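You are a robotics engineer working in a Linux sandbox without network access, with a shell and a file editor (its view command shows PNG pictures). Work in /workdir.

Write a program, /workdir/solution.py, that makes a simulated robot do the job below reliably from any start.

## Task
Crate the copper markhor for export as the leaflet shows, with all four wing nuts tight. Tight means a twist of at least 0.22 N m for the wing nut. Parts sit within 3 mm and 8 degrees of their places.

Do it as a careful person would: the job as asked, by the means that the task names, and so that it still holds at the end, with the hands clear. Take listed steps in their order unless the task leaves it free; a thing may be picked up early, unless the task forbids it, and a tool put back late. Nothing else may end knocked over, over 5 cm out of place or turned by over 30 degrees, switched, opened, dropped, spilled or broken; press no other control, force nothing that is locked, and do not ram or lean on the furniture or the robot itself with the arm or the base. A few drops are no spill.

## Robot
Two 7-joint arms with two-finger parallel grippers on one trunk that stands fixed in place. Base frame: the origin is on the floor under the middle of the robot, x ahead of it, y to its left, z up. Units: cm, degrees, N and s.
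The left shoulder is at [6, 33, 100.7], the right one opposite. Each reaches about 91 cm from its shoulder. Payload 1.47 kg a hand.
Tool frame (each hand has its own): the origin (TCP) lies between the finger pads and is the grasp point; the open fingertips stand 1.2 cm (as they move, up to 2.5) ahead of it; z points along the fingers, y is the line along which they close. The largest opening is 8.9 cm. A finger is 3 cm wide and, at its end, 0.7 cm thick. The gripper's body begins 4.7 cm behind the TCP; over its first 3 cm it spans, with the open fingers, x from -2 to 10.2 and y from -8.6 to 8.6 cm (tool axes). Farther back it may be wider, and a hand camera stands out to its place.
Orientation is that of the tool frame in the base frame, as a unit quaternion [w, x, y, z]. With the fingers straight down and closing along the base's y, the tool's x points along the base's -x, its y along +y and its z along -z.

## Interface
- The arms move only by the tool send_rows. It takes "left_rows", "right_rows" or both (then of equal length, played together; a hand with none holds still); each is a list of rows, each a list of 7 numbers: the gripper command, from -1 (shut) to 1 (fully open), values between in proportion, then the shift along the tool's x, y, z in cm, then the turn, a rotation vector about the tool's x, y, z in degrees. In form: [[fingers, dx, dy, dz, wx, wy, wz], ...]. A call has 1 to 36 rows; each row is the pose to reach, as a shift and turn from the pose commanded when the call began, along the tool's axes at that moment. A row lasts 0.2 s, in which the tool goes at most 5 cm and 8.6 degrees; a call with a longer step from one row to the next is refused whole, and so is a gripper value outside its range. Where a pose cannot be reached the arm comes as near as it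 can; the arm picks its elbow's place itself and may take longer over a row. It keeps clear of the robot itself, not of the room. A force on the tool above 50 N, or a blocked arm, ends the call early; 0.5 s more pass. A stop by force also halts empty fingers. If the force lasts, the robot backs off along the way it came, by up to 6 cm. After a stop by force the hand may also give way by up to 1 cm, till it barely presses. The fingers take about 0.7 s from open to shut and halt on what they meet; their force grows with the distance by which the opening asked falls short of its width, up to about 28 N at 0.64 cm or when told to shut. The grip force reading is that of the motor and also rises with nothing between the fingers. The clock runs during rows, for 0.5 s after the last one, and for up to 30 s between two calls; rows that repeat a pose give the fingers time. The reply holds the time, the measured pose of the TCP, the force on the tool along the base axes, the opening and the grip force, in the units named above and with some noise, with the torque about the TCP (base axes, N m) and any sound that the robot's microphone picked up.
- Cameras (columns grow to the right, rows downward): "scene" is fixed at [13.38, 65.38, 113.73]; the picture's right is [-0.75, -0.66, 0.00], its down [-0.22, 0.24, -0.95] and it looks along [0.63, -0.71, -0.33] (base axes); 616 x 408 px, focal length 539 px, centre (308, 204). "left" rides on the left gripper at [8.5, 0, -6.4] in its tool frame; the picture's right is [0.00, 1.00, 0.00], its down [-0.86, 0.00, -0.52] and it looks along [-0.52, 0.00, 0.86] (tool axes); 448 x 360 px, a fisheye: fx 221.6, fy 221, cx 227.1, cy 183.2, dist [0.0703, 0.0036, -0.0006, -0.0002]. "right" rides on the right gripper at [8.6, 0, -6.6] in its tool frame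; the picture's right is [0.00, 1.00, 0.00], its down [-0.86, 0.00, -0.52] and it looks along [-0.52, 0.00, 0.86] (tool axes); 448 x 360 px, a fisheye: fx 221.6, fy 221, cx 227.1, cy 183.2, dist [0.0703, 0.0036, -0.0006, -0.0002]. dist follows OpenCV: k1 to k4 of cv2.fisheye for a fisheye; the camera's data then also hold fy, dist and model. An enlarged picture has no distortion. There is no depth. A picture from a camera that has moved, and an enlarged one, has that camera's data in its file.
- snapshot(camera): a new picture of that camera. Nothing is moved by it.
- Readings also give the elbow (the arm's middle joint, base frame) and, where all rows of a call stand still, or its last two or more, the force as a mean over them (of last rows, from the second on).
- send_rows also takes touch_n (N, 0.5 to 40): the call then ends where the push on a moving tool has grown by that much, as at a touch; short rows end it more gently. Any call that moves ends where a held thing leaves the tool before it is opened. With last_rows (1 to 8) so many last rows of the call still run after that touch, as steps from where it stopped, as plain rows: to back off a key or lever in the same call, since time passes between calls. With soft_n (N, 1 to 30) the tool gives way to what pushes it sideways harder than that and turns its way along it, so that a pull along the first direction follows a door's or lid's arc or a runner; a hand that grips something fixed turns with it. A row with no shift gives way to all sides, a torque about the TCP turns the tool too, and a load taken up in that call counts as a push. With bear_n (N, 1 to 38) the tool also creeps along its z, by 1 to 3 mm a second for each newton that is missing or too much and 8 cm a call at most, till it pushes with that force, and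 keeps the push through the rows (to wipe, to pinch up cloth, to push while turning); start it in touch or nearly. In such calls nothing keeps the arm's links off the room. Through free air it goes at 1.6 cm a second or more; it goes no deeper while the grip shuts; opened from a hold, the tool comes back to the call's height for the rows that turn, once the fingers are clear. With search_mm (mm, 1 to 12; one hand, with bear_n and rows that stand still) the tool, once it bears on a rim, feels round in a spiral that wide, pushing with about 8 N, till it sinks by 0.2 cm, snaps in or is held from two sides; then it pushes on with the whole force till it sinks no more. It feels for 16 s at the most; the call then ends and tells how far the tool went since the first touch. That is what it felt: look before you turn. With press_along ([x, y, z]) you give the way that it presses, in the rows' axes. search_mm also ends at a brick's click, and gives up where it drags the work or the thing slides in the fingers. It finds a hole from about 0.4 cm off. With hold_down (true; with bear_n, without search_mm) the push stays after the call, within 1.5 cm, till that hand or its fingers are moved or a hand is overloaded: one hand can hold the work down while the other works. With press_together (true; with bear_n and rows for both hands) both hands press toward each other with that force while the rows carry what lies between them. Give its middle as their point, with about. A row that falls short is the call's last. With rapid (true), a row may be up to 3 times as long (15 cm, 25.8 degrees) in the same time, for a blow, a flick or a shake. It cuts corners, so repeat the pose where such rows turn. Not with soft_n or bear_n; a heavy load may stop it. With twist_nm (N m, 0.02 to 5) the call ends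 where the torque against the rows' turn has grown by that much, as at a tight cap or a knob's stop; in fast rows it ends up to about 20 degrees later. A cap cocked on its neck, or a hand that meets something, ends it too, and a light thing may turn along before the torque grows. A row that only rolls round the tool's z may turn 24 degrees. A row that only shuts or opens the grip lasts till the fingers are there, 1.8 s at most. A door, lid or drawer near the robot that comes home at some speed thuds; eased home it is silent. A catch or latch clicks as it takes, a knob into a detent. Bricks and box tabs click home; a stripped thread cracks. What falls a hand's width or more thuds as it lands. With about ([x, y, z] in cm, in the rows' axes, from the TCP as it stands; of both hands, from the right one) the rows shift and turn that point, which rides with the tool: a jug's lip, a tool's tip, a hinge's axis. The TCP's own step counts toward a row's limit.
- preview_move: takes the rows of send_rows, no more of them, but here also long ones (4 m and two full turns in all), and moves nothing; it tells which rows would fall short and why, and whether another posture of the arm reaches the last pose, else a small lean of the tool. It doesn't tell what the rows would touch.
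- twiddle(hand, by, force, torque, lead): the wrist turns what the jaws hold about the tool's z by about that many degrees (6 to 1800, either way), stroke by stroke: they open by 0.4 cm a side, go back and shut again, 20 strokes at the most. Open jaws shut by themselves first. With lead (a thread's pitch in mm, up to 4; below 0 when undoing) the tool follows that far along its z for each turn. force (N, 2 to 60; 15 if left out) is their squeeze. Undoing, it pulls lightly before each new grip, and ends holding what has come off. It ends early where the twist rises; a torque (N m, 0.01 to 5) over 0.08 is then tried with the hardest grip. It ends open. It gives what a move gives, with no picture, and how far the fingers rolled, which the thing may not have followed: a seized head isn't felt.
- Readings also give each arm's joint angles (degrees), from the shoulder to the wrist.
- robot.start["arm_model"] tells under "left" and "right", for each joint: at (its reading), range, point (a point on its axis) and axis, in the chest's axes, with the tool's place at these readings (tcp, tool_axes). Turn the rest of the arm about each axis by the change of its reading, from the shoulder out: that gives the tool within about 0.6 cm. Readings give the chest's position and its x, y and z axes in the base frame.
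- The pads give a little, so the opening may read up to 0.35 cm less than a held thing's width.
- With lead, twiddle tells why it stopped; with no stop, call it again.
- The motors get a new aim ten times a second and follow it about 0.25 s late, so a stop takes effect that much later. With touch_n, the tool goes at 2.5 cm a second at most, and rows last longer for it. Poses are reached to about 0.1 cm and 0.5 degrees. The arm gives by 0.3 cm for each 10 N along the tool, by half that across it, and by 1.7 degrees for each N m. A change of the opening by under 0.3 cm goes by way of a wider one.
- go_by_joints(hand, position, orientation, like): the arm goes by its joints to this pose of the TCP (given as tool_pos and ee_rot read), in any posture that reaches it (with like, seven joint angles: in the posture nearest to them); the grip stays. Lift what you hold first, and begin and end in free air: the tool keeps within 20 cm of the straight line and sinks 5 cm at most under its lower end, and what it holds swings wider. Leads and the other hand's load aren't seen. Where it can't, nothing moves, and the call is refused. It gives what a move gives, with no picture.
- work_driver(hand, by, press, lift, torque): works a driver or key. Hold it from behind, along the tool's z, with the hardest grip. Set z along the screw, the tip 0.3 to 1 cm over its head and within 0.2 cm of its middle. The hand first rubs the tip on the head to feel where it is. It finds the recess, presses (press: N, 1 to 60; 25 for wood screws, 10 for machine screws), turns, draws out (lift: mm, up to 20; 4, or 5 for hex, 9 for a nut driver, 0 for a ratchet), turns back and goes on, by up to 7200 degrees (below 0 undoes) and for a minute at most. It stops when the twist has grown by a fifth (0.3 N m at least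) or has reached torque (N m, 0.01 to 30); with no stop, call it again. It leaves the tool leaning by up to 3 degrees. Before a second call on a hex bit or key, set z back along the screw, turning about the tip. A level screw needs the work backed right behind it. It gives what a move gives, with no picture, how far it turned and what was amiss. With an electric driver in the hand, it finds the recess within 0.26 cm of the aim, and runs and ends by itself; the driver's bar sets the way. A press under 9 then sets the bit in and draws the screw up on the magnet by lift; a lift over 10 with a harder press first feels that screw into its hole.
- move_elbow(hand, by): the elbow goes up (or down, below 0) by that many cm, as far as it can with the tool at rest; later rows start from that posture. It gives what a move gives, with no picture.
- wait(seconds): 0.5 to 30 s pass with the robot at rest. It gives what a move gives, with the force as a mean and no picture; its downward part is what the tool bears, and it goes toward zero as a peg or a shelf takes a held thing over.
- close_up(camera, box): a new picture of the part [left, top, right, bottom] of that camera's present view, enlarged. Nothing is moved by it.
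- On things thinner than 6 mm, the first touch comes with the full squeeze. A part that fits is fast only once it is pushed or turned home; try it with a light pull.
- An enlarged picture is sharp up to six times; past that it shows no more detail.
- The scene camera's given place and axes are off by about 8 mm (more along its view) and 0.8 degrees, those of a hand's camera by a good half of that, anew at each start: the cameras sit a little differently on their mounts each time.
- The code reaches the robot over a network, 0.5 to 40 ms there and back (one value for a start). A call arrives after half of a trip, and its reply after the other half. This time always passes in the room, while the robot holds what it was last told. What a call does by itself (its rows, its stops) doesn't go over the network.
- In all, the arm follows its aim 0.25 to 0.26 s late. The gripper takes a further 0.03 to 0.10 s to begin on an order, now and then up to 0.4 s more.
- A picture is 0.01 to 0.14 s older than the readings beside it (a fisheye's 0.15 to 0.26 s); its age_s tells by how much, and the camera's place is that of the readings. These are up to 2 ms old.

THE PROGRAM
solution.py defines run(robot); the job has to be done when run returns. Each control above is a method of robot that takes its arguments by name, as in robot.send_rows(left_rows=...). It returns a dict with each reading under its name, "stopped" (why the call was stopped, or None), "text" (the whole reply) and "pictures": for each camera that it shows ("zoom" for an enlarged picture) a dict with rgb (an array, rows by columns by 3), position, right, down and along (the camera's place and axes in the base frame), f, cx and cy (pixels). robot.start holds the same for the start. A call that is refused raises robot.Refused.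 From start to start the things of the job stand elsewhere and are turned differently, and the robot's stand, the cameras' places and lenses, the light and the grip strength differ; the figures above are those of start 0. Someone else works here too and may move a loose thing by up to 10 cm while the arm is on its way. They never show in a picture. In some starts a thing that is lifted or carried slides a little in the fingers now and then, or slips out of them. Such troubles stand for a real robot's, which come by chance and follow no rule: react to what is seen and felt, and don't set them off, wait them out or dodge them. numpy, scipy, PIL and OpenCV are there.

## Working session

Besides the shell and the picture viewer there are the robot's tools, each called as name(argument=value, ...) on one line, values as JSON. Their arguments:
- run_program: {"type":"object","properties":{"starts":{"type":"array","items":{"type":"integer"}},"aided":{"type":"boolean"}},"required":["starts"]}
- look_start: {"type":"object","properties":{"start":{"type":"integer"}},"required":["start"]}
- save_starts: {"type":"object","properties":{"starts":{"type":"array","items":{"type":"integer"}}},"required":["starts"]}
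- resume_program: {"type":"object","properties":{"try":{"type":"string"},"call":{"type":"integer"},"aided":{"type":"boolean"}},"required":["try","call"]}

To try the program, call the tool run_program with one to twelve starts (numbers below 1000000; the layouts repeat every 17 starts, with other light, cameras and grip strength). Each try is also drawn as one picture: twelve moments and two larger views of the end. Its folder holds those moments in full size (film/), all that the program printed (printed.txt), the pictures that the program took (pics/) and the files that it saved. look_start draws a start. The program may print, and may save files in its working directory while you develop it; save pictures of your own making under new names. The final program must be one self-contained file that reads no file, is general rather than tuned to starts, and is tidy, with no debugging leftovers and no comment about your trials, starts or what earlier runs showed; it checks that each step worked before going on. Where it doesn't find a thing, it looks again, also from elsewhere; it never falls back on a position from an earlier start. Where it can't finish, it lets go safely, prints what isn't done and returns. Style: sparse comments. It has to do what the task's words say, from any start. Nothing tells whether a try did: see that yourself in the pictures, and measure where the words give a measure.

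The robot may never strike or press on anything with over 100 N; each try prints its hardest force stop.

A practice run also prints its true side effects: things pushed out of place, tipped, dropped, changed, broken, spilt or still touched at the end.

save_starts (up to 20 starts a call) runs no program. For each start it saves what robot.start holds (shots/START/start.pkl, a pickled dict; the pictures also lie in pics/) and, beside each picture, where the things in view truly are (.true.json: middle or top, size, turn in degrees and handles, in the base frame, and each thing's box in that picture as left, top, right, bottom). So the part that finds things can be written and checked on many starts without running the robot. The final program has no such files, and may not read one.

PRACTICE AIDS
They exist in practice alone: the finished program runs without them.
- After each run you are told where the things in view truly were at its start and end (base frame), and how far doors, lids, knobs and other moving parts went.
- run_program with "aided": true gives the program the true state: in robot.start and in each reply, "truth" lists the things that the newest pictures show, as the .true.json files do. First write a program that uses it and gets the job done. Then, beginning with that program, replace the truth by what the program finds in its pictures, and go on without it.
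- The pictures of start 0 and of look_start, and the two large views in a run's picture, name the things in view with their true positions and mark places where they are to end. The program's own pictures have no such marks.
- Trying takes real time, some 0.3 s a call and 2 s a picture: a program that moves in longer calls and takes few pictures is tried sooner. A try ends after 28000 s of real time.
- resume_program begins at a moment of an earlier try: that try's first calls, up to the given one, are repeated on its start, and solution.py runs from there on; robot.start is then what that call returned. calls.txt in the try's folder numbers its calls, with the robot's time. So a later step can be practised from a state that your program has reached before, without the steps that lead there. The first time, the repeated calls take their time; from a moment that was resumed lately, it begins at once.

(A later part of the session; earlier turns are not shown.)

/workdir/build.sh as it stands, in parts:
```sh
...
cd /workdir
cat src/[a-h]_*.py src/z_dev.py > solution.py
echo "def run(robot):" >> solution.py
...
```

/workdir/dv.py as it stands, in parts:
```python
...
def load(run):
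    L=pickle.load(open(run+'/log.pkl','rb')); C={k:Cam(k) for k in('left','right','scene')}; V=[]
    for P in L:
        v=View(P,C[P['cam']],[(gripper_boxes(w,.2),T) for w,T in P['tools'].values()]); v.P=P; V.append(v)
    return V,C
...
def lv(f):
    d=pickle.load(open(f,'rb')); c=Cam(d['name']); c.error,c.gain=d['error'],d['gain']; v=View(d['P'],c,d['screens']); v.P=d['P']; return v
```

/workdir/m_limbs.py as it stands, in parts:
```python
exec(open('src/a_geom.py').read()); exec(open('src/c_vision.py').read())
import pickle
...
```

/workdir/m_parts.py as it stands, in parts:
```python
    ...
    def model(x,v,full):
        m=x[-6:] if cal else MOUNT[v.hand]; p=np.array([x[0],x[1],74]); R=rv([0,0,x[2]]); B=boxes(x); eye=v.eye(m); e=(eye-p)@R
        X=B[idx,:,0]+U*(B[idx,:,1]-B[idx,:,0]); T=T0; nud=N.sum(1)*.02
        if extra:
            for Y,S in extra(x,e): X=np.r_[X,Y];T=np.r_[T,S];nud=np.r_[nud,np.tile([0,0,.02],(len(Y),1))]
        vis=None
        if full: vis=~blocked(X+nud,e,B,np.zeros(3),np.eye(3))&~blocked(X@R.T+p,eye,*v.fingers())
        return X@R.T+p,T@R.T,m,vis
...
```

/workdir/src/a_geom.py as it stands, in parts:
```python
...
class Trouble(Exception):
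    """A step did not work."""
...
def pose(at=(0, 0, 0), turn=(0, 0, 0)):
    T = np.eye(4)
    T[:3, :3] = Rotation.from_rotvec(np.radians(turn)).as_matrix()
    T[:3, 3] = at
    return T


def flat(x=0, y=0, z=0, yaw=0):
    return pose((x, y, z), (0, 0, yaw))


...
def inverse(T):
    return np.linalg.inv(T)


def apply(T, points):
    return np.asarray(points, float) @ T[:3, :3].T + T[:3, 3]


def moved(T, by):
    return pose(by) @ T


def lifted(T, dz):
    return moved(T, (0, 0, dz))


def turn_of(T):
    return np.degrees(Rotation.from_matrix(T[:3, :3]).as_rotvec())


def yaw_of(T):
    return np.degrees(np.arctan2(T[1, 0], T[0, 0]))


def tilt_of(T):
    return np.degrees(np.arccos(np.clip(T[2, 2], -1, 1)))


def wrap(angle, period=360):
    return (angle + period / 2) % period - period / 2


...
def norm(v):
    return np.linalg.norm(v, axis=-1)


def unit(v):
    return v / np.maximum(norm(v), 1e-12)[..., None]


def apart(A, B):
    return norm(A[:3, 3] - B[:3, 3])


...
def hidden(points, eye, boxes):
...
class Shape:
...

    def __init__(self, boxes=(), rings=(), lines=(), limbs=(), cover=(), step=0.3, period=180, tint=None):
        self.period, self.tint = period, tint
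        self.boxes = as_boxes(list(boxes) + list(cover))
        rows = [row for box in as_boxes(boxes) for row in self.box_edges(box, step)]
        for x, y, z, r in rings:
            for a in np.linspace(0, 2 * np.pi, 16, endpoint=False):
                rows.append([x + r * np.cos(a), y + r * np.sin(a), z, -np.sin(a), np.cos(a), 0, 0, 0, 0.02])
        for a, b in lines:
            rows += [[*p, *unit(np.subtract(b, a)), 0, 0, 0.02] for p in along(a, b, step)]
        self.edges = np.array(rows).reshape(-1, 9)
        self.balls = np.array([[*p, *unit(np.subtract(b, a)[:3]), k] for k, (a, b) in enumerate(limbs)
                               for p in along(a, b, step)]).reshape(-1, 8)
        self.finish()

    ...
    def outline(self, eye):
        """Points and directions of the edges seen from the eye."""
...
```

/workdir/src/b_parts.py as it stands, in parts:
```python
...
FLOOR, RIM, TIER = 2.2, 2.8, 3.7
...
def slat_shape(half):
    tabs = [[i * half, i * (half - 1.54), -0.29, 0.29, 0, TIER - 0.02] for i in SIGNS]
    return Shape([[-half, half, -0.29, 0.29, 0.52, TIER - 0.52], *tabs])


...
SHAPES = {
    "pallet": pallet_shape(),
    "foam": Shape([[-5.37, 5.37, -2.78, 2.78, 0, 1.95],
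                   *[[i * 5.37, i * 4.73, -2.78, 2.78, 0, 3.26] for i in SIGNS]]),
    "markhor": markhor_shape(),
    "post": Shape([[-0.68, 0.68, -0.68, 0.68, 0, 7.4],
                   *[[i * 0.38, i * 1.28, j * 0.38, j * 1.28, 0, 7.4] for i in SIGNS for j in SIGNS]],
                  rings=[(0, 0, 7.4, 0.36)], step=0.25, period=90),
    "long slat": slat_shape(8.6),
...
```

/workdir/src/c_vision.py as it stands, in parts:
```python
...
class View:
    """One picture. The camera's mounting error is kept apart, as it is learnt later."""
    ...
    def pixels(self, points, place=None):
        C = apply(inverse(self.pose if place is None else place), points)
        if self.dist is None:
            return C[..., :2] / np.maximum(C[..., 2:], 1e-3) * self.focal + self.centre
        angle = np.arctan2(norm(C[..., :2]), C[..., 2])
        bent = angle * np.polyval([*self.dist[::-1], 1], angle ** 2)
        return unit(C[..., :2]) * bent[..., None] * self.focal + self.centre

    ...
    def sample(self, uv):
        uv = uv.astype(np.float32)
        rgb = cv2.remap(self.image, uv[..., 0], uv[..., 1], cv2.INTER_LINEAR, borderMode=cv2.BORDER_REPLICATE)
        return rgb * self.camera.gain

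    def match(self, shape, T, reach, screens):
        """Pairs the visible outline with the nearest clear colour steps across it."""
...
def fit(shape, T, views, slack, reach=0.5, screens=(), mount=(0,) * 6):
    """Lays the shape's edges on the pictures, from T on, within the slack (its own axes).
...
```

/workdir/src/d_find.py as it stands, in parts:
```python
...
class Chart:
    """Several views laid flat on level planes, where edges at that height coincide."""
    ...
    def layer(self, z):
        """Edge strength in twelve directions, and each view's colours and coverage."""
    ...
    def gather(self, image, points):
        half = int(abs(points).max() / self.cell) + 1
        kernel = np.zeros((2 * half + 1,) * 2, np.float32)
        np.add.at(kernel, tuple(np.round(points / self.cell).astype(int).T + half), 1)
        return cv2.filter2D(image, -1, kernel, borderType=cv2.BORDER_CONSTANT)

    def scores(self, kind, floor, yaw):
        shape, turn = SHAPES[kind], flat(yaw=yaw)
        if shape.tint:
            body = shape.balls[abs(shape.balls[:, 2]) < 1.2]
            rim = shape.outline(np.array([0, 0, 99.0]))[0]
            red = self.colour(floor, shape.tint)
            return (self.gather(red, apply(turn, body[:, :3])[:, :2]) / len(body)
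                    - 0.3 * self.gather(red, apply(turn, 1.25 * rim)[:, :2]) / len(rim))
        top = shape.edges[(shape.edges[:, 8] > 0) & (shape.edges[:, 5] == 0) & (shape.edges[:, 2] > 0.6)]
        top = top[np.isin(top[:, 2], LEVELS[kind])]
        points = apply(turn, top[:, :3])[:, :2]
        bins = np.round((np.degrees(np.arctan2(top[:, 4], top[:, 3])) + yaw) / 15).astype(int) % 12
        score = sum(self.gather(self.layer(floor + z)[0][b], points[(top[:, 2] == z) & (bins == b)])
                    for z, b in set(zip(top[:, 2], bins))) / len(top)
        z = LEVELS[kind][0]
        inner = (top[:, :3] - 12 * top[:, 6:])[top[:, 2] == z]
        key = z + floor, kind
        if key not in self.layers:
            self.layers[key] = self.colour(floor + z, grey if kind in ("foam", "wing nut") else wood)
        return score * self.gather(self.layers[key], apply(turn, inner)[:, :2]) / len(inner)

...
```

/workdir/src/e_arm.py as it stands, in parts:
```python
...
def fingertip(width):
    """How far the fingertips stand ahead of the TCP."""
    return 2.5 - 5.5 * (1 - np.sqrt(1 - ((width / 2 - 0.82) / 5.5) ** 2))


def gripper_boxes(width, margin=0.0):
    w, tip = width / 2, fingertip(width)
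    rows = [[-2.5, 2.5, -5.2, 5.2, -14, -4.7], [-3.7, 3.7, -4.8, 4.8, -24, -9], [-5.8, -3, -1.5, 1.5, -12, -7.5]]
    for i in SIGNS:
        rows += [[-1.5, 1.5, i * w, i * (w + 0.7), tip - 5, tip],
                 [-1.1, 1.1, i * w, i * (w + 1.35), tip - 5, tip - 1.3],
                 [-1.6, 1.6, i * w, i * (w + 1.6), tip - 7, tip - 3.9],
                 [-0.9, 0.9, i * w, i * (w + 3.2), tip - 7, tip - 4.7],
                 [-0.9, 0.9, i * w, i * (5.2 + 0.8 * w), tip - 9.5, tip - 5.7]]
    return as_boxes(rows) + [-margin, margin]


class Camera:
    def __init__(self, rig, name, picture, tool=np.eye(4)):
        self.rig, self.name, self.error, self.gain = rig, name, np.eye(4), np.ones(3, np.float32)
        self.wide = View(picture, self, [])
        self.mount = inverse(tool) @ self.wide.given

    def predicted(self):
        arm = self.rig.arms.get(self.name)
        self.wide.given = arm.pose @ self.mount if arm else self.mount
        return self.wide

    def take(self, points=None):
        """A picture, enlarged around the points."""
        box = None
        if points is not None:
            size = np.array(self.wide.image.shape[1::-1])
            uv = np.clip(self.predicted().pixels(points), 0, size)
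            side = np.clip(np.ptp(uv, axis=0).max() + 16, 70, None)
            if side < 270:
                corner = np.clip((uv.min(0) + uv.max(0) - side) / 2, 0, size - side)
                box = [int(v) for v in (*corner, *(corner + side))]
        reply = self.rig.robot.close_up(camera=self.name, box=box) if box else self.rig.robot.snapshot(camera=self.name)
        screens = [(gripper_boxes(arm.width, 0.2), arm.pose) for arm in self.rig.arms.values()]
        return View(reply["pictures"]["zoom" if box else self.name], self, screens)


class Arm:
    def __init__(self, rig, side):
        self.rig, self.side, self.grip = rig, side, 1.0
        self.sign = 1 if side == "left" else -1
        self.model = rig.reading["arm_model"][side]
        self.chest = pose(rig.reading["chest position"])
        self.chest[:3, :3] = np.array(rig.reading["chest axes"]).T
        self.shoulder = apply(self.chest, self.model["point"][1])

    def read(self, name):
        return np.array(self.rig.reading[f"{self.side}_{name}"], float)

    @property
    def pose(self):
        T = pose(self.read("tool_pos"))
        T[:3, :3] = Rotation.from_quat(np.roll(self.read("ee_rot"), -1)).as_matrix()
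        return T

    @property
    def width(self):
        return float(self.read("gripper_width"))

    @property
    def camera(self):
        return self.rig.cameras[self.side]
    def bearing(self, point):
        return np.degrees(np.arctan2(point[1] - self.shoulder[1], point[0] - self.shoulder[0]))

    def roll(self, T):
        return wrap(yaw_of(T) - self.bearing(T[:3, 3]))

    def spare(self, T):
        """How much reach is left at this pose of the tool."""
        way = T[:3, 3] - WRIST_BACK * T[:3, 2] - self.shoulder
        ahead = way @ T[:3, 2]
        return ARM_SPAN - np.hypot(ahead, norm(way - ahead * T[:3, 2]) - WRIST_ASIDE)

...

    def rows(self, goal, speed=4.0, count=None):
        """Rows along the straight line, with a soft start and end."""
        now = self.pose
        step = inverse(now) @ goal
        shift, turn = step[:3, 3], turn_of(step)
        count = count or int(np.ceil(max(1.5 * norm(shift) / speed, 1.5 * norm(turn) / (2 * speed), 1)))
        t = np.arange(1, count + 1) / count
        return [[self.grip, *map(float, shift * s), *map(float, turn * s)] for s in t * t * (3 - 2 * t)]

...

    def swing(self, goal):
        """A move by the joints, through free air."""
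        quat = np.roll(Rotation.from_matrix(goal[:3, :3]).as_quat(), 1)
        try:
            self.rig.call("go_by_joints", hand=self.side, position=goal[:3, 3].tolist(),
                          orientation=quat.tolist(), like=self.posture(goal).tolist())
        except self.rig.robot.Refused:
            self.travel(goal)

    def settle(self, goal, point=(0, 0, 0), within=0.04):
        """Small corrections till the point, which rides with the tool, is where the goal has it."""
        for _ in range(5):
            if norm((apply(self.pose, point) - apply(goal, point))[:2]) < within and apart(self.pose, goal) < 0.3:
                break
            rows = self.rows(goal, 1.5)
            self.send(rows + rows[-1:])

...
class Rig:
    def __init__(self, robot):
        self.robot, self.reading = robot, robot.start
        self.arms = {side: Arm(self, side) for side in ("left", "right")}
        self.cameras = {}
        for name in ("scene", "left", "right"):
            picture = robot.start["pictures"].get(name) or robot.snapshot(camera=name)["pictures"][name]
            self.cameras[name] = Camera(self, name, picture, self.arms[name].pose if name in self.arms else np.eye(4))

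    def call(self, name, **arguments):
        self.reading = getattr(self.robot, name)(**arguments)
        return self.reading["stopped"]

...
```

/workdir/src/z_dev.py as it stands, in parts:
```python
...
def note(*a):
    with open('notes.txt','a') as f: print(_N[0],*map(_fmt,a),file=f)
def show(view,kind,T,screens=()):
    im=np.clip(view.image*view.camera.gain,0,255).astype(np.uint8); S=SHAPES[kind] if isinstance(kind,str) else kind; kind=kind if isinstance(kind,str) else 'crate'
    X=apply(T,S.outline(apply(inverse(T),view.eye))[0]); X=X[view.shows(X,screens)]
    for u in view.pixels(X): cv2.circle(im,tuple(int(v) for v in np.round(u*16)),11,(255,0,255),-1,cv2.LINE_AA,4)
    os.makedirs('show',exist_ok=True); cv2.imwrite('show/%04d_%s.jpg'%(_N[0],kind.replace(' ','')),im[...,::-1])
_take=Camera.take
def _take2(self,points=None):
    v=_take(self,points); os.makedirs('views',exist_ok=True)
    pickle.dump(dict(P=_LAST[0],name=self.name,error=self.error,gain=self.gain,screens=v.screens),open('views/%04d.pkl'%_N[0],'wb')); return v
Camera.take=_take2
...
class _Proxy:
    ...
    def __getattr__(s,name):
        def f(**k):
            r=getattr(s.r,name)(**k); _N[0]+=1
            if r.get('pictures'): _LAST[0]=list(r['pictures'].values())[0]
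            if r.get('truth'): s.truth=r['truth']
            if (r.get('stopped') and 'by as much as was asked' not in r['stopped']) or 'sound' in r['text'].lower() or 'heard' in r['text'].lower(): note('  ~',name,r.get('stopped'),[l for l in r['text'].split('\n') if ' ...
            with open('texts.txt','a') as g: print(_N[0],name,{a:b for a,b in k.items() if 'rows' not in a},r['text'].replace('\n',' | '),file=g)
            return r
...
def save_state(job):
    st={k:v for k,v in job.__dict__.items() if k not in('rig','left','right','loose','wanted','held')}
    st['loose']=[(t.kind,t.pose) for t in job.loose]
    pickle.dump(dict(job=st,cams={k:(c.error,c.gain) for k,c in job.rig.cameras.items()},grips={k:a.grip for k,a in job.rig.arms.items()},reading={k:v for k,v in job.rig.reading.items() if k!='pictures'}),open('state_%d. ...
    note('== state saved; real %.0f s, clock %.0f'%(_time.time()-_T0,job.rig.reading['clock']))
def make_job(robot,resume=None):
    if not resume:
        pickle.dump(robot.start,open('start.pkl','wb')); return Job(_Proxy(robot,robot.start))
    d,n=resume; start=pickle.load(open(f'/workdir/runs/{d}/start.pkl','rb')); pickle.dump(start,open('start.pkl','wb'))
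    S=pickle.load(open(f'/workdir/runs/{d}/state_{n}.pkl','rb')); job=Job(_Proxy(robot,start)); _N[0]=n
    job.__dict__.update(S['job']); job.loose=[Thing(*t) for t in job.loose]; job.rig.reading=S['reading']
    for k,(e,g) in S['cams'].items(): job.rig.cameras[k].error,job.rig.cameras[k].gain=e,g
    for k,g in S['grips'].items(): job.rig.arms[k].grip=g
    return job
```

View /workdir/tmp/a.png

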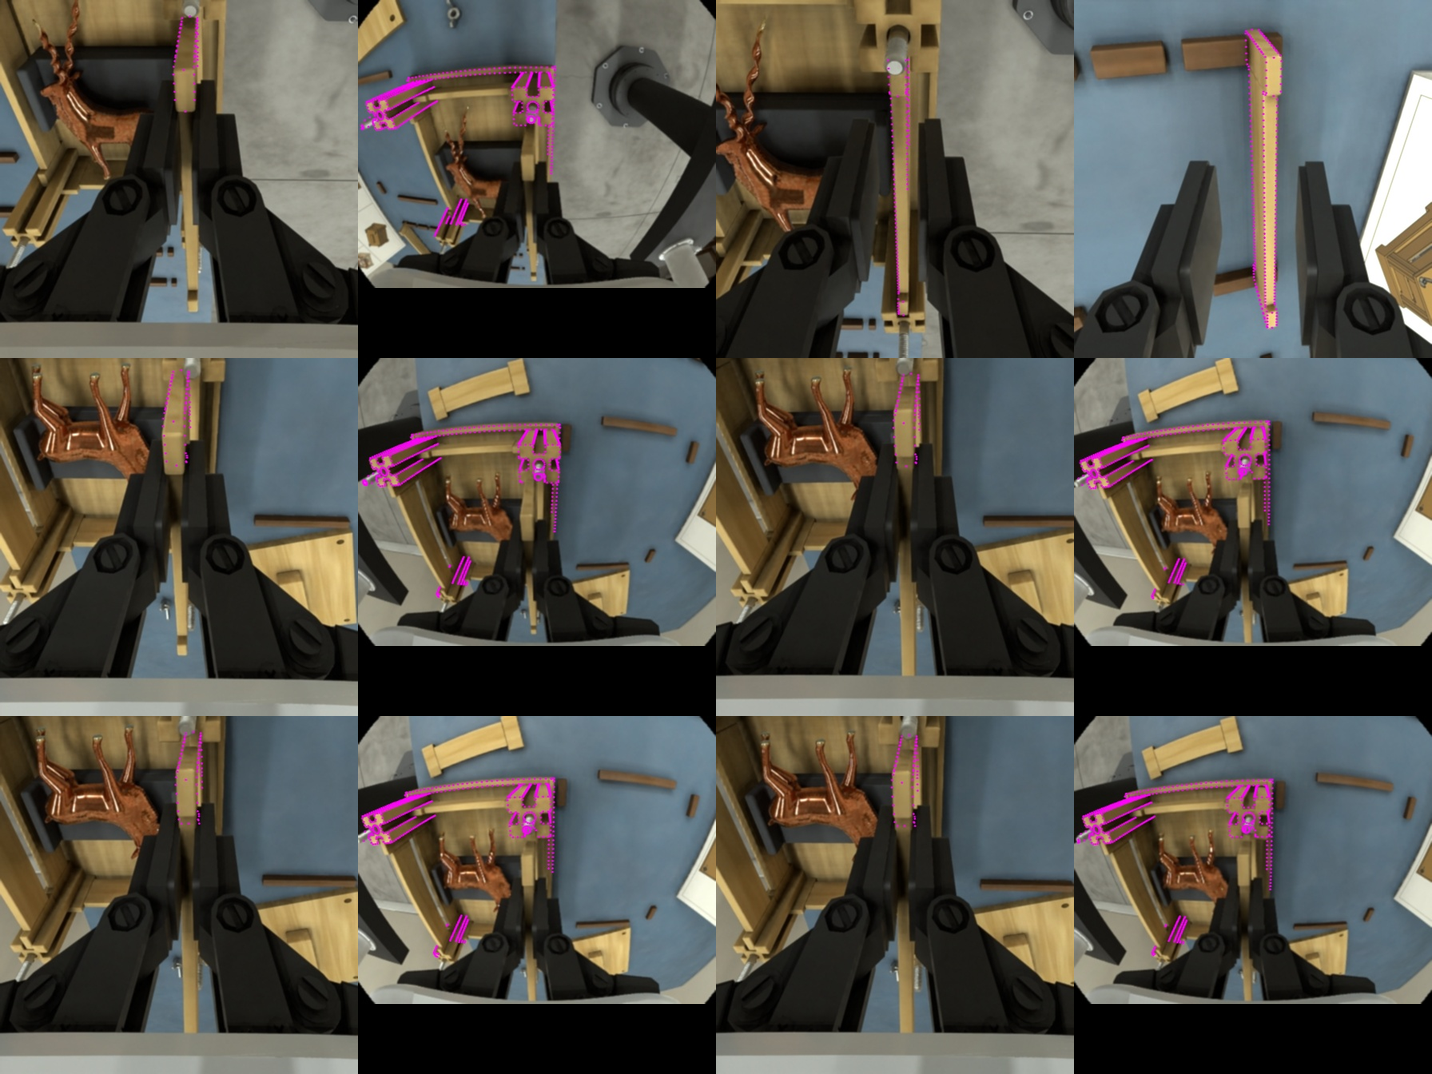

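```bash
cd /workdir; cat > tx.py <<'E'
import sys,glob,re
d=sorted(glob.glob('runs/'+sys.argv[1]+'*'))[-1]; a,b=int(sys.argv[2]),int(sys.argv[3]); side=sys.argv[4] if len(sys.argv)>4 else 'left'
keys=sys.argv[5].split(',') if len(sys.argv)>5 else ['tool_pos','joint angles']
for l in open(d+'/texts.txt'):
    n=int(l.split()[0])
    if a<=n<=b:
        P=l.strip().split(' | '); rest=[p for p in P[1:] if not re.match('(left|right)_|chest|(left|right) joints allow',p)]
        print(n,P[0].split()[1],P[0].split()[-1],*[p.split(': ')[1].replace(', ',',') for p in P for k in keys if p.startswith(side+'_'+k)],' '.join(rest)[:260])
E
python3 tx.py 019_start1 296 303; python3 tx.py 019_start3 421 434
```

```text
296 send_rows 385.5 [75.71,30.32,91.24] [3.5,55.4,-3.1,42.6,2.5,81.9,91.1] 
297 send_rows 390.4 [62.7,8.77,91.13] [69.3,75.4,-96.5,78.4,77.1,99.1,175.2] left hand out of reach, approached as far as the arm can: row 18 (row 18: joint 7 at its end (1 is at the shoulder); short by 0.4 cm and 1.0 degrees)
298 send_rows 392.0 [62.58,8.52,91.05] [67.3,85.5,-108.3,78.2,89.5,108.8,175.5] left hand out of reach, approached as far as the arm can: row 2 (row 2: joint 7 at its end (1 is at the shoulder); short by 0.6 cm and 3.0 degrees)
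299 wait 393.1 [62.59,8.53,91.06] [67.3,85.5,-108.3,78.2,89.5,108.8,175.5] 
300 close_up own 
301 close_up own 
421 send_rows 546.1 [88.72,13.15,91.3] [12.5,62.8,1.9,46.9,-1.4,30.1,-90.9] 
422 send_rows 548.8 [82.56,10.13,91.11] [31.2,75.3,-31.3,21.8,-6.2,66.3,-23.5] left hand out of reach, approached as far as the arm can: row 11 (row 11: the arm is stretched; short by 1.0 cm and 9.0 degrees)
423 send_rows 549.8 [82.33,10.1,91.02] [32.9,73.8,-33.8,25.6,-4.2,65.3,-22.9] left hand out of reach, approached as far as the arm can: row 2 (row 2: the arm is stretched; short by 0.3 cm and 3.0 degrees)
424 send_rows 550.7 [82.07,10.07,91.03] [32.8,74.3,-34.1,24.4,-4.0,66.5,-22.4] left hand out of reach, approached as far as the arm can: row 2 (row 2: the arm is stretched; short by 0.3 cm and 3.0 degrees)
425 send_rows 551.6 [81.8,10.07,90.93] [33.9,73.6,-35.6,26.3,-2.9,66.4,-21.6] left hand out of reach, approached as far as the arm can: row 2 (row 2: the arm is stretched; short by 0.3 cm and 3.0 degrees)
426 send_rows 552.7 [81.33,10.16,90.85] [34.2,73.3,-35.7,26.8,-2.7,67.4,-19.9] left hand out of reach, approached as far as the arm can: row 3 (row 3: the arm is stretched; short by 0.6 cm and 6.0 degrees)
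427 send_rows 553.9 [81.0,10.04,90.89] [34.1,74.3,-36.8,24.6,-1.8,69.4,-18.8] left hand out of reach, approached as far as the arm can: row 3 (row 3: the arm is stretched; short by 0.8 cm and 6.0 degrees)
428 send_rows 555.2 [80.45,9.86,90.75] [33.7,75.5,-36.9,21.8,-1.6,72.0,-15.6] left hand out of reach, approached as far as the arm can: row 4 (row 4: the arm is stretched; short by 0.6 cm and 5.0 degrees)
429 send_rows 556.3 [79.96,9.81,90.72] [34.4,74.7,-37.1,23.2,-1.2,72.7,-13.4] left hand out of reach, approached as far as the arm can: row 3 (row 3: the arm is stretched; short by 0.3 cm and 3.0 degrees)
430 wait 557.3 [79.96,9.79,90.72] [34.4,74.7,-37.1,23.1,-1.2,72.7,-13.4] 
431 close_up own 
432 close_up own 
```

```bash
cd /workdir; python3 - <<'E'
p='src/e_arm.py'; s=open(p).read()
a=s.index("    def rows(self"); b=s.index("    def swing")
s=s[:a]+'''    def reachable(self, T, spare=0.8):
        while self.spare(T) < spare:
            T = moved(T, unit(self.shoulder - T[:3, 3]) * [0.3, 0.3, 0])
        return T

    def between(self, A, B, shifted, turned):
        """A pose on the way from A to B, rolled the way round that the wrist allows."""
        yaw = self.roll(B) - self.roll(A) + self.bearing(B[:3, 3]) - self.bearing(A[:3, 3])
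        rest = turn_of(inverse(flat(yaw=yaw) @ A) @ B)
        T = flat(yaw=yaw * turned) @ A @ pose(turn=rest * turned)
        T[:3, 3] = A[:3, 3] + (B - A)[:3, 3] * shifted
        return T

    def send(self, rows, **options):
        stopped = self.rig.call("send_rows", **{f"{self.side}_rows": rows}, **options)
        if stopped and "left the tool" in stopped:
            raise Trouble(f"something slipped out of the {self.side} hand")
        return stopped

    def follow(self, way, speed=4.0, still=0, **options):
        """Moves through poses that lie close together, with a soft start and end; tells if it was stopped."""
        way = [self.pose, *way]
        steps = [inverse(A) @ B for A, B in zip(way, way[1:])]
        effort = np.cumsum([0] + [max(norm(S[:3, 3]), norm(turn_of(S)) / 2) / speed + 1e-6 for S in steps])
        calls = int(effort[-1] / min(22, 80 / speed)) + 1
        count = int(1.5 * effort[-1] / calls) + 1
        t = np.arange(1, count + 1) / count
        for call in range(calls):
            back, rows = inverse(self.pose), []
            for at in np.interp((call + t * t * (3 - 2 * t)) / calls * effort[-1], effort, range(len(way))):
                k = min(int(at), len(steps) - 1)
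                S = back @ way[k] @ pose(steps[k][:3, 3] * (at - k), turn_of(steps[k]) * (at - k))
                rows.append([self.grip, *S[:3, 3].tolist(), *turn_of(S).tolist()])
            if self.send(rows + rows[-1:] * still, **options):
                return True
        return False

    def go(self, goal, speed=4.0, **options):
        now = self.pose
        return self.follow([self.between(now, goal, s, s) for s in np.linspace(0.05, 1, 20)], speed, **options)

    def arrived(self, goal):
        if apart(self.pose, goal) > 1 or norm(turn_of(inverse(goal) @ self.pose)) > 4:
            raise Trouble(f"the {self.side} arm did not get where it was sent")

    def travel(self, goal, speed=4.0):
        self.go(goal, speed)
        self.arrived(goal)

    def push(self, goal, force):
        """Moves gently till something resists twice over; gives the distance that is left."""
        way = unit((self.pose - goal)[:3, 3])
        for _ in range(6):
            before = self.pose
            if not self.go(goal, 2, touch_n=force) or apart(self.pose, before) < 0.6 or apart(self.pose, goal) < 0.6:
                break
        return (self.pose - goal)[:3, 3] @ way

'''+s[b:]
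s=s.replace('''            rows = self.rows(goal, 1.5)
            self.send(rows + rows[-1:])''','''            self.go(goal, 1.5, still=1)''')
s=s.replace('''        except self.rig.robot.Refused:
            self.travel(goal)''','''        except self.rig.robot.Refused:
            self.go(goal)
        self.arrived(goal)''')
s=s.replace('''def gripper_boxes(width, margin=0.0):
    w, tip = width / 2, fingertip(width)''','''def gripper_boxes(width, margin=0.0):
    """The gripper in its tool frame, grown by the margin everywhere but between the pads."""
    w, tip = width / 2 + 1.3 * margin, fingertip(width)''')
s=s.replace('''        self.rig, self.side, self.grip = rig, side, 1.0''','''        self.rig, self.side, self.grip, self.offset = rig, side, 1.0, np.zeros(3)''')
s=s.replace('''T = pose(self.read("tool_pos"))''','''T = pose(self.read("tool_pos") + self.offset)''')
s=s.replace('''        return View(reply["pictures"]["zoom" if box else self.name], self, screens)''','''        view = View(reply["pictures"]["zoom" if box else self.name], self, screens)
        view.given = moved(view.given, self.arm.offset)
        return view''')
s=s.replace('''    def __init__(self, rig, name, picture, tool=np.eye(4)):
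        self.rig, self.name, self.error, self.gain = rig, name, np.eye(4), np.ones(3, np.float32)
        self.wide = View(picture, self, [])
        self.mount = inverse(tool) @ self.wide.given

    def predicted(self):
        arm = self.rig.arms.get(self.name)
        self.wide.given = arm.pose @ self.mount if arm else self.mount
        return self.wide
''','''    def __init__(self, arm):
        self.arm, self.rig, self.name = arm, arm.rig, arm.side
        self.error, self.gain = np.eye(4), np.ones(3, np.float32)
        self.wide = View(self.rig.robot.start["pictures"][self.name], self, [])
        self.mount = inverse(arm.pose) @ self.wide.given
''')
s=s.replace("uv = np.clip(self.predicted().pixels(points), 0, size)","uv = np.clip(self.wide.pixels(points, self.arm.pose @ self.mount @ self.error), 0, size)")
s=s.replace('''        self.shoulder = apply(self.chest, self.model["point"][1])
''','''        self.shoulder = apply(self.chest, self.model["point"][1])
        self.camera = Camera(self)
''')
s=s.replace('''    @property
    def camera(self):
        return self.rig.cameras[self.side]

''','')
a=s.index("        self.cameras = {}"); b=s.index("    def call(self")
s=s[:a]+"\n"+s[b:]
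open(p,'w').write(s)

p='src/z_dev.py'; s=open(p).read()
s=s.replace("cams={k:(c.error,c.gain) for k,c in job.rig.cameras.items()}","cams={k:(a.camera.error,a.camera.gain,a.offset) for k,a in job.rig.arms.items()}")
s=s.replace("for k,(e,g) in S['cams'].items(): job.rig.cameras[k].error,job.rig.cameras[k].gain=e,g","for k,(e,g,o) in S['cams'].items(): a=job.rig.arms[k]; a.camera.error,a.camera.gain,a.offset=e,g,o")
s=s.replace("screens=v.screens)","screens=v.screens,given=v.given)")
s=s.replace("cv2.imwrite('show/%04d_%s.jpg'%(_N[0],kind.replace(' ','')),im[...,::-1])","cv2.imwrite('show/%04d_%s_%s.jpg'%(_N[0],kind.replace(' ',''),view.camera.name[0]),im[...,::-1])")
s=s.replace("if (r.get('stopped') and","if 'out of reach' in r['text']: note('  ~ out of reach')\n            if (r.get('stopped') and")
s=s.replace("""note('  ~',name,r.get('stopped'),""","""note('  ~',(r.get('stopped') or '').split(';')[0][11:],""")
s+='''def dev(f):
    import traceback
    try: f()
    except Exception as t:
        note('FAILED',type(t).__name__,t); print('FAILED',t); open('trace.txt','w').write(traceback.format_exc())
'''
open(p,'w').write(s)
s=open('dv.py').read().replace("v.P=d['P']; return v","v.P=d['P']; v.given=d.get('given',v.given); return v"); open('dv.py','w').write(s)

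p='src/a_geom.py'; s=open(p).read()
s=s.replace("step=0.3, period=180, tint=None):\n        self.period, self.tint = period, tint\n","step=0.3, period=180, height=0, tint=None):\n        \"\"\"It looks the same when turned by the period and, if it has a height, when upside down.\"\"\"\n        self.period, self.tint = period, tint\n        flips = [np.eye(4)] + [pose((0, 0, height), (180, 0, 0))] * bool(height)\n        self.turns = [flip @ flat(yaw=yaw) for flip in flips for yaw in range(0, 360, period)]\n")
open(p,'w').write(s)
p='src/b_parts.py'; s=open(p).read()
s=s.replace("TIER - 0.52], *tabs])","TIER - 0.52], *tabs], height=TIER)").replace("0, TIER - 0.02] for i","0, TIER] for i")
s=s.replace("rings=[(0, 0, 7.4, 0.36)], step=0.25, period=90)","rings=[(0, 0, 7.4, 0.36), (0, 0, -0.03, 0.36)], step=0.25, period=90, height=7.4)")
open(p,'w').write(s)

p='src/d_find.py'; s=open(p).read()
a=s.index("    def scores")
s=s[:a]+'''    def scores(self, kind, rest, yaws):
        """For each yaw, a map of how well the kind's upper edges and colour fit there."""
        shape = SHAPES[kind]
        eye = apply(inverse(rest), rest[:3, 3] + [0, 0, 99])
        if shape.tint:
            body, rim = shape.balls[abs(shape.balls[:, 2]) < 1.2, :3], 1.25 * shape.outline(eye)[0]
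            red = self.colour(rest[2, 3], shape.tint)
            for yaw in yaws:
                yield sum(weight * self.gather(red, apply(flat(yaw=yaw) @ rest, points)[:, :2]) / len(points)
                          for weight, points in ((1, body), (-0.3, rim)))
            return
        edges = shape.edges[~hidden(shape.edges[:, :3] + shape.edges[:, 6:], eye, shape.boxes)]
        points, ways, out = apply(rest, edges[:, :3]), edges[:, 3:6] @ rest[:3, :3].T, edges[:, 6:] @ rest[:3, :3].T
        top = (out[:, 2] > -0.001) & (abs(ways[:, 2]) < 0.5) & (points[:, 2] < rest[2, 3] + 9)
        points, ways, out = points[top], ways[top], out[top]
        levels = np.round(points[:, 2] * 4) / 4
        main = levels == max(set(levels), key=list(levels).count)
        colour = self.colour(levels[main][0], grey if kind in ("foam", "wing nut") else wood)
        for yaw in yaws:
            turned, inner = (apply(flat(yaw=yaw), p)[:, :2] for p in (points, (points - 12 * out)[main]))
            bins = np.round((np.degrees(np.arctan2(ways[:, 1], ways[:, 0])) + yaw) / 15).astype(int) % 12
            score = sum(self.gather(self.layer(z)[0][b], turned[(levels == z) & (bins == b)])
                        for z, b in set(zip(levels, bins)))
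            yield score / len(points) * self.gather(colour, inner) / len(inner)

    def candidates(self, kind, rest, count):
        """The likeliest poses of the kind: the rest pose, turned about the upright and shifted."""
        shape = SHAPES[kind]
        extent = abs(apply(rest, shape.corners)[:, :2]).max(0)
        period = shape.period if tilt_of(rest) < 1 else 360
        yaws = np.linspace(0, period, int(period / min(170 * self.cell / norm(extent), 15)), endpoint=False)
        best, turn = np.zeros(self.grid.shape[:2], np.float32), np.zeros(self.grid.shape[:2])
        for yaw, score in zip(yaws, self.scores(kind, rest, yaws)):
            turn[score > best] = yaw
            best = np.maximum(best, score)
        found = []
        for _ in range(count):
            cell = np.unravel_index(best.argmax(), best.shape)
            T = flat(*self.grid[cell], 0, turn[cell])
            found.append((float(best[cell]), T @ rest))
            near = abs((self.grid - self.grid[cell]) @ T[:2, :2]) < np.maximum(extent, 0.9)
            best[near.all(2)] = 0
        return found


'''
open(p,'w').write(s)
E
cat > t_find.py <<'E'
from dv import *
NAME={'foam':'foam bed','markhor':'copper markhor miniature','post':'grooved post','lid':'crate lid'}
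REST=pose((0, 0, 2.0)) @ inverse(pose(turn=(5.66, 3.03, 0)))
for r in sorted(glob.glob('runs/01[01]_*'))[int(sys.argv[1]):int(sys.argv[2])]:
    V,C=load(r); truth=V[0].P['truth']; t=time.time()
    top={s:[v for v in V if v.P['tag']=='top' and v.camera.name==s] for s in('left','right')}
    cal={s:[v for v in V if v.P['tag']=='cal' and v.camera.name==s] for s in('left','right')}
    ch=Chart(top['right'][:1]+top['right'][3:],(70,-5),(25,25),.3); s,T=ch.candidates('pallet',flat(z=74),1)[0]; T=flat(*T[:3,3],wrap(yaw_of(T),180))
    print(r,'pallet',round(s,2),T[:3,3],round(yaw_of(T)))
    for side in('right','left'):
        T1,q=fit(SHAPES['pallet'],T,cal[side]+top[side],[1,1,1,0,0,2],1.2,mount=[.6,.6,1,.6,.6,.6])
        T1,q=fit(SHAPES['pallet'],T1,cal[side],[1,1,1,0,0,2],.3,mount=[.6,.6,1,.6,.6,.6])
        col=np.median(cal[side][0].sample(cal[side][0].pixels(apply(T1,np.dstack([*np.mgrid[-4:5,-6:7],np.full((9,13),2)])))).reshape(-1,3),0); C[side].gain=(np.array([185,158,98])/col).astype(np.float32)
    z=T1[2,3]-.05
    for kinds,views,mid,half,cell in((('long slat','short slat','post'),top['left'],(73,22),(27,24),.15),(('foam','markhor'),top['right'],(62,-3),(16,22),.15),(('lid',),top['right'],(75,-35),(25,25),.3),(('wing nut',),top['right'],(65,-32),(17,17),.1)):
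        ch=Chart(views,mid,half,cell)
        for k in kinds:
            t=time.time(); tr=[x for x in truth if x['name']==NAME.get(k,k)]; out=[]
            for s,T in ch.candidates(k,lifted(REST if k=='markhor' else np.eye(4),z),6 if k in('long slat','short slat','post','wing nut') else 2):
                T,q=fit(SHAPES[k],T,views,[.5,.5,0,0,0,5],.35)
                d=min(norm(T[:2,3]-x['centre'][:2]) for x in tr)
                out.append('%.2f/%.2f%s'%(s,q,'' if d<.5 else '(%.0f,%.0f)'%tuple(T[:2,3])))
            print('  ',k,' '.join(out),'%.1fs'%(time.time()-t))
E
python3 t_find.py 0 4
```

```text
runs/010_start3 pallet 0.42 [75.6 -5.4 74. ] 0
   long slat 0.77/0.68 0.64/0.64 0.62/0.63 0.59/0.77 0.43/0.47(60,31) 0.42/0.41(63,31) 4.6s
   short slat 0.69/0.56(70,19) 0.69/0.67 0.68/0.66 0.68/0.67 0.64/0.44(91,17) 0.62/0.71 2.8s
   post 0.54/0.65 0.50/0.73 0.49/0.61 0.46/0.64 0.22/0.30(57,20) 0.19/0.32(63,10) 1.4s
   foam 0.45/0.74 0.27/0.28(64,-4) 1.7s
   markhor 0.65/0.65 0.41/0.08(60,-1) 2.2s
   lid 0.38/0.83 0.08/0.25(86,-20) 2.0s
   wing nut 0.43/0.45 0.37/0.43(58,-30) 0.33/0.46(67,-31) 0.28/0.48(64,-43) 0.21/0.31(79,-29) 0.21/0.33(78,-27) 2.3s
runs/011_start17 pallet 0.36 [75.3 -5.4 74. ] 0
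   long slat 0.84/0.87 0.81/0.80 0.81/0.68 0.66/0.77 0.47/0.51(59,31) 0.46/0.59(66,31) 3.4s
   short slat 0.75/0.64(77,26) 0.73/0.80 0.73/0.61(73,22) 0.73/0.84 0.73/0.69(80,22) 0.72/0.69 2.9s
   post 0.60/0.71 0.58/0.74 0.57/0.77 0.52/0.70 0.19/0.50(56,23) 0.18/0.55(58,13) 1.2s
   foam 0.46/0.63 0.22/0.24(64,-6) 2.0s
   markhor 0.62/0.63 0.39/0.09(64,-6) 2.8s
   lid 0.43/0.88 0.11/0.32(75,-25) 2.9s
   wing nut 0.48/0.42 0.44/0.54(56,-28) 0.40/0.54(57,-34) 0.34/0.48(61,-38) 0.20/0.20(70,-17) 0.20/0.29(74,-18) 3.3s
runs/011_start18 pallet 0.39 [74.7 -5.1 74. ] 0
   long slat 0.84/0.77 0.83/0.86 0.78/0.74 0.74/0.83 0.46/0.38(76,6) 0.45/0.44(63,31) 3.2s
   short slat 0.78/0.57(80,24) 0.77/0.66(77,24) 0.73/0.77 0.73/0.61(84,22) 0.73/0.58(72,27) 0.72/0.80 2.4s
   post 0.60/0.70 0.59/0.74 0.59/0.69 0.47/0.69 0.23/0.35(97,22) 0.21/0.29(98,23) 1.0s
   foam 0.40/0.59 0.21/0.22(58,-2) 1.5s
   markhor 0.66/0.50 0.42/0.09(60,-7) 2.0s
   lid 0.45/0.73 0.08/0.25(80,-23) 1.9s
   wing nut 0.43/0.51 0.31/0.60(55,-36) 0.31/0.52(61,-36) 0.28/0.46(60,-31) 0.22/0.27(49,-23) 0.21/0.16(49,-21) 2.2s
runs/011_start21 pallet 0.34 [75.3 -6.  74. ] 0
   long slat 0.72/0.72 0.71/0.85 0.70/0.89 0.58/0.78 0.56/0.47(63,28) 0.46/0.49(66,31) 3.2s
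   short slat 0.77/0.82 0.76/0.63 0.75/0.54(71,27) 0.72/0.78 0.71/0.78(78,24) 0.68/0.80 2.7s
   post 0.61/0.71 0.57/0.81 0.56/0.90 0.53/0.75 0.21/0.40(69,10) 0.19/0.53(57,20) 1.1s
   foam 0.44/0.77 0.20/0.26(58,3) 1.4s
   markhor 0.64/0.61 0.40/0.07(56,-4) 2.0s
   lid 0.52/0.73 0.12/0.26(75,-22) 2.4s
   wing nut 0.47/0.48 0.46/0.49(55,-33) 0.43/0.45(62,-29) 0.38/0.58(57,-39) 0.21/0.29(70,-17) 0.20/0.32(74,-18) 2.6s
```

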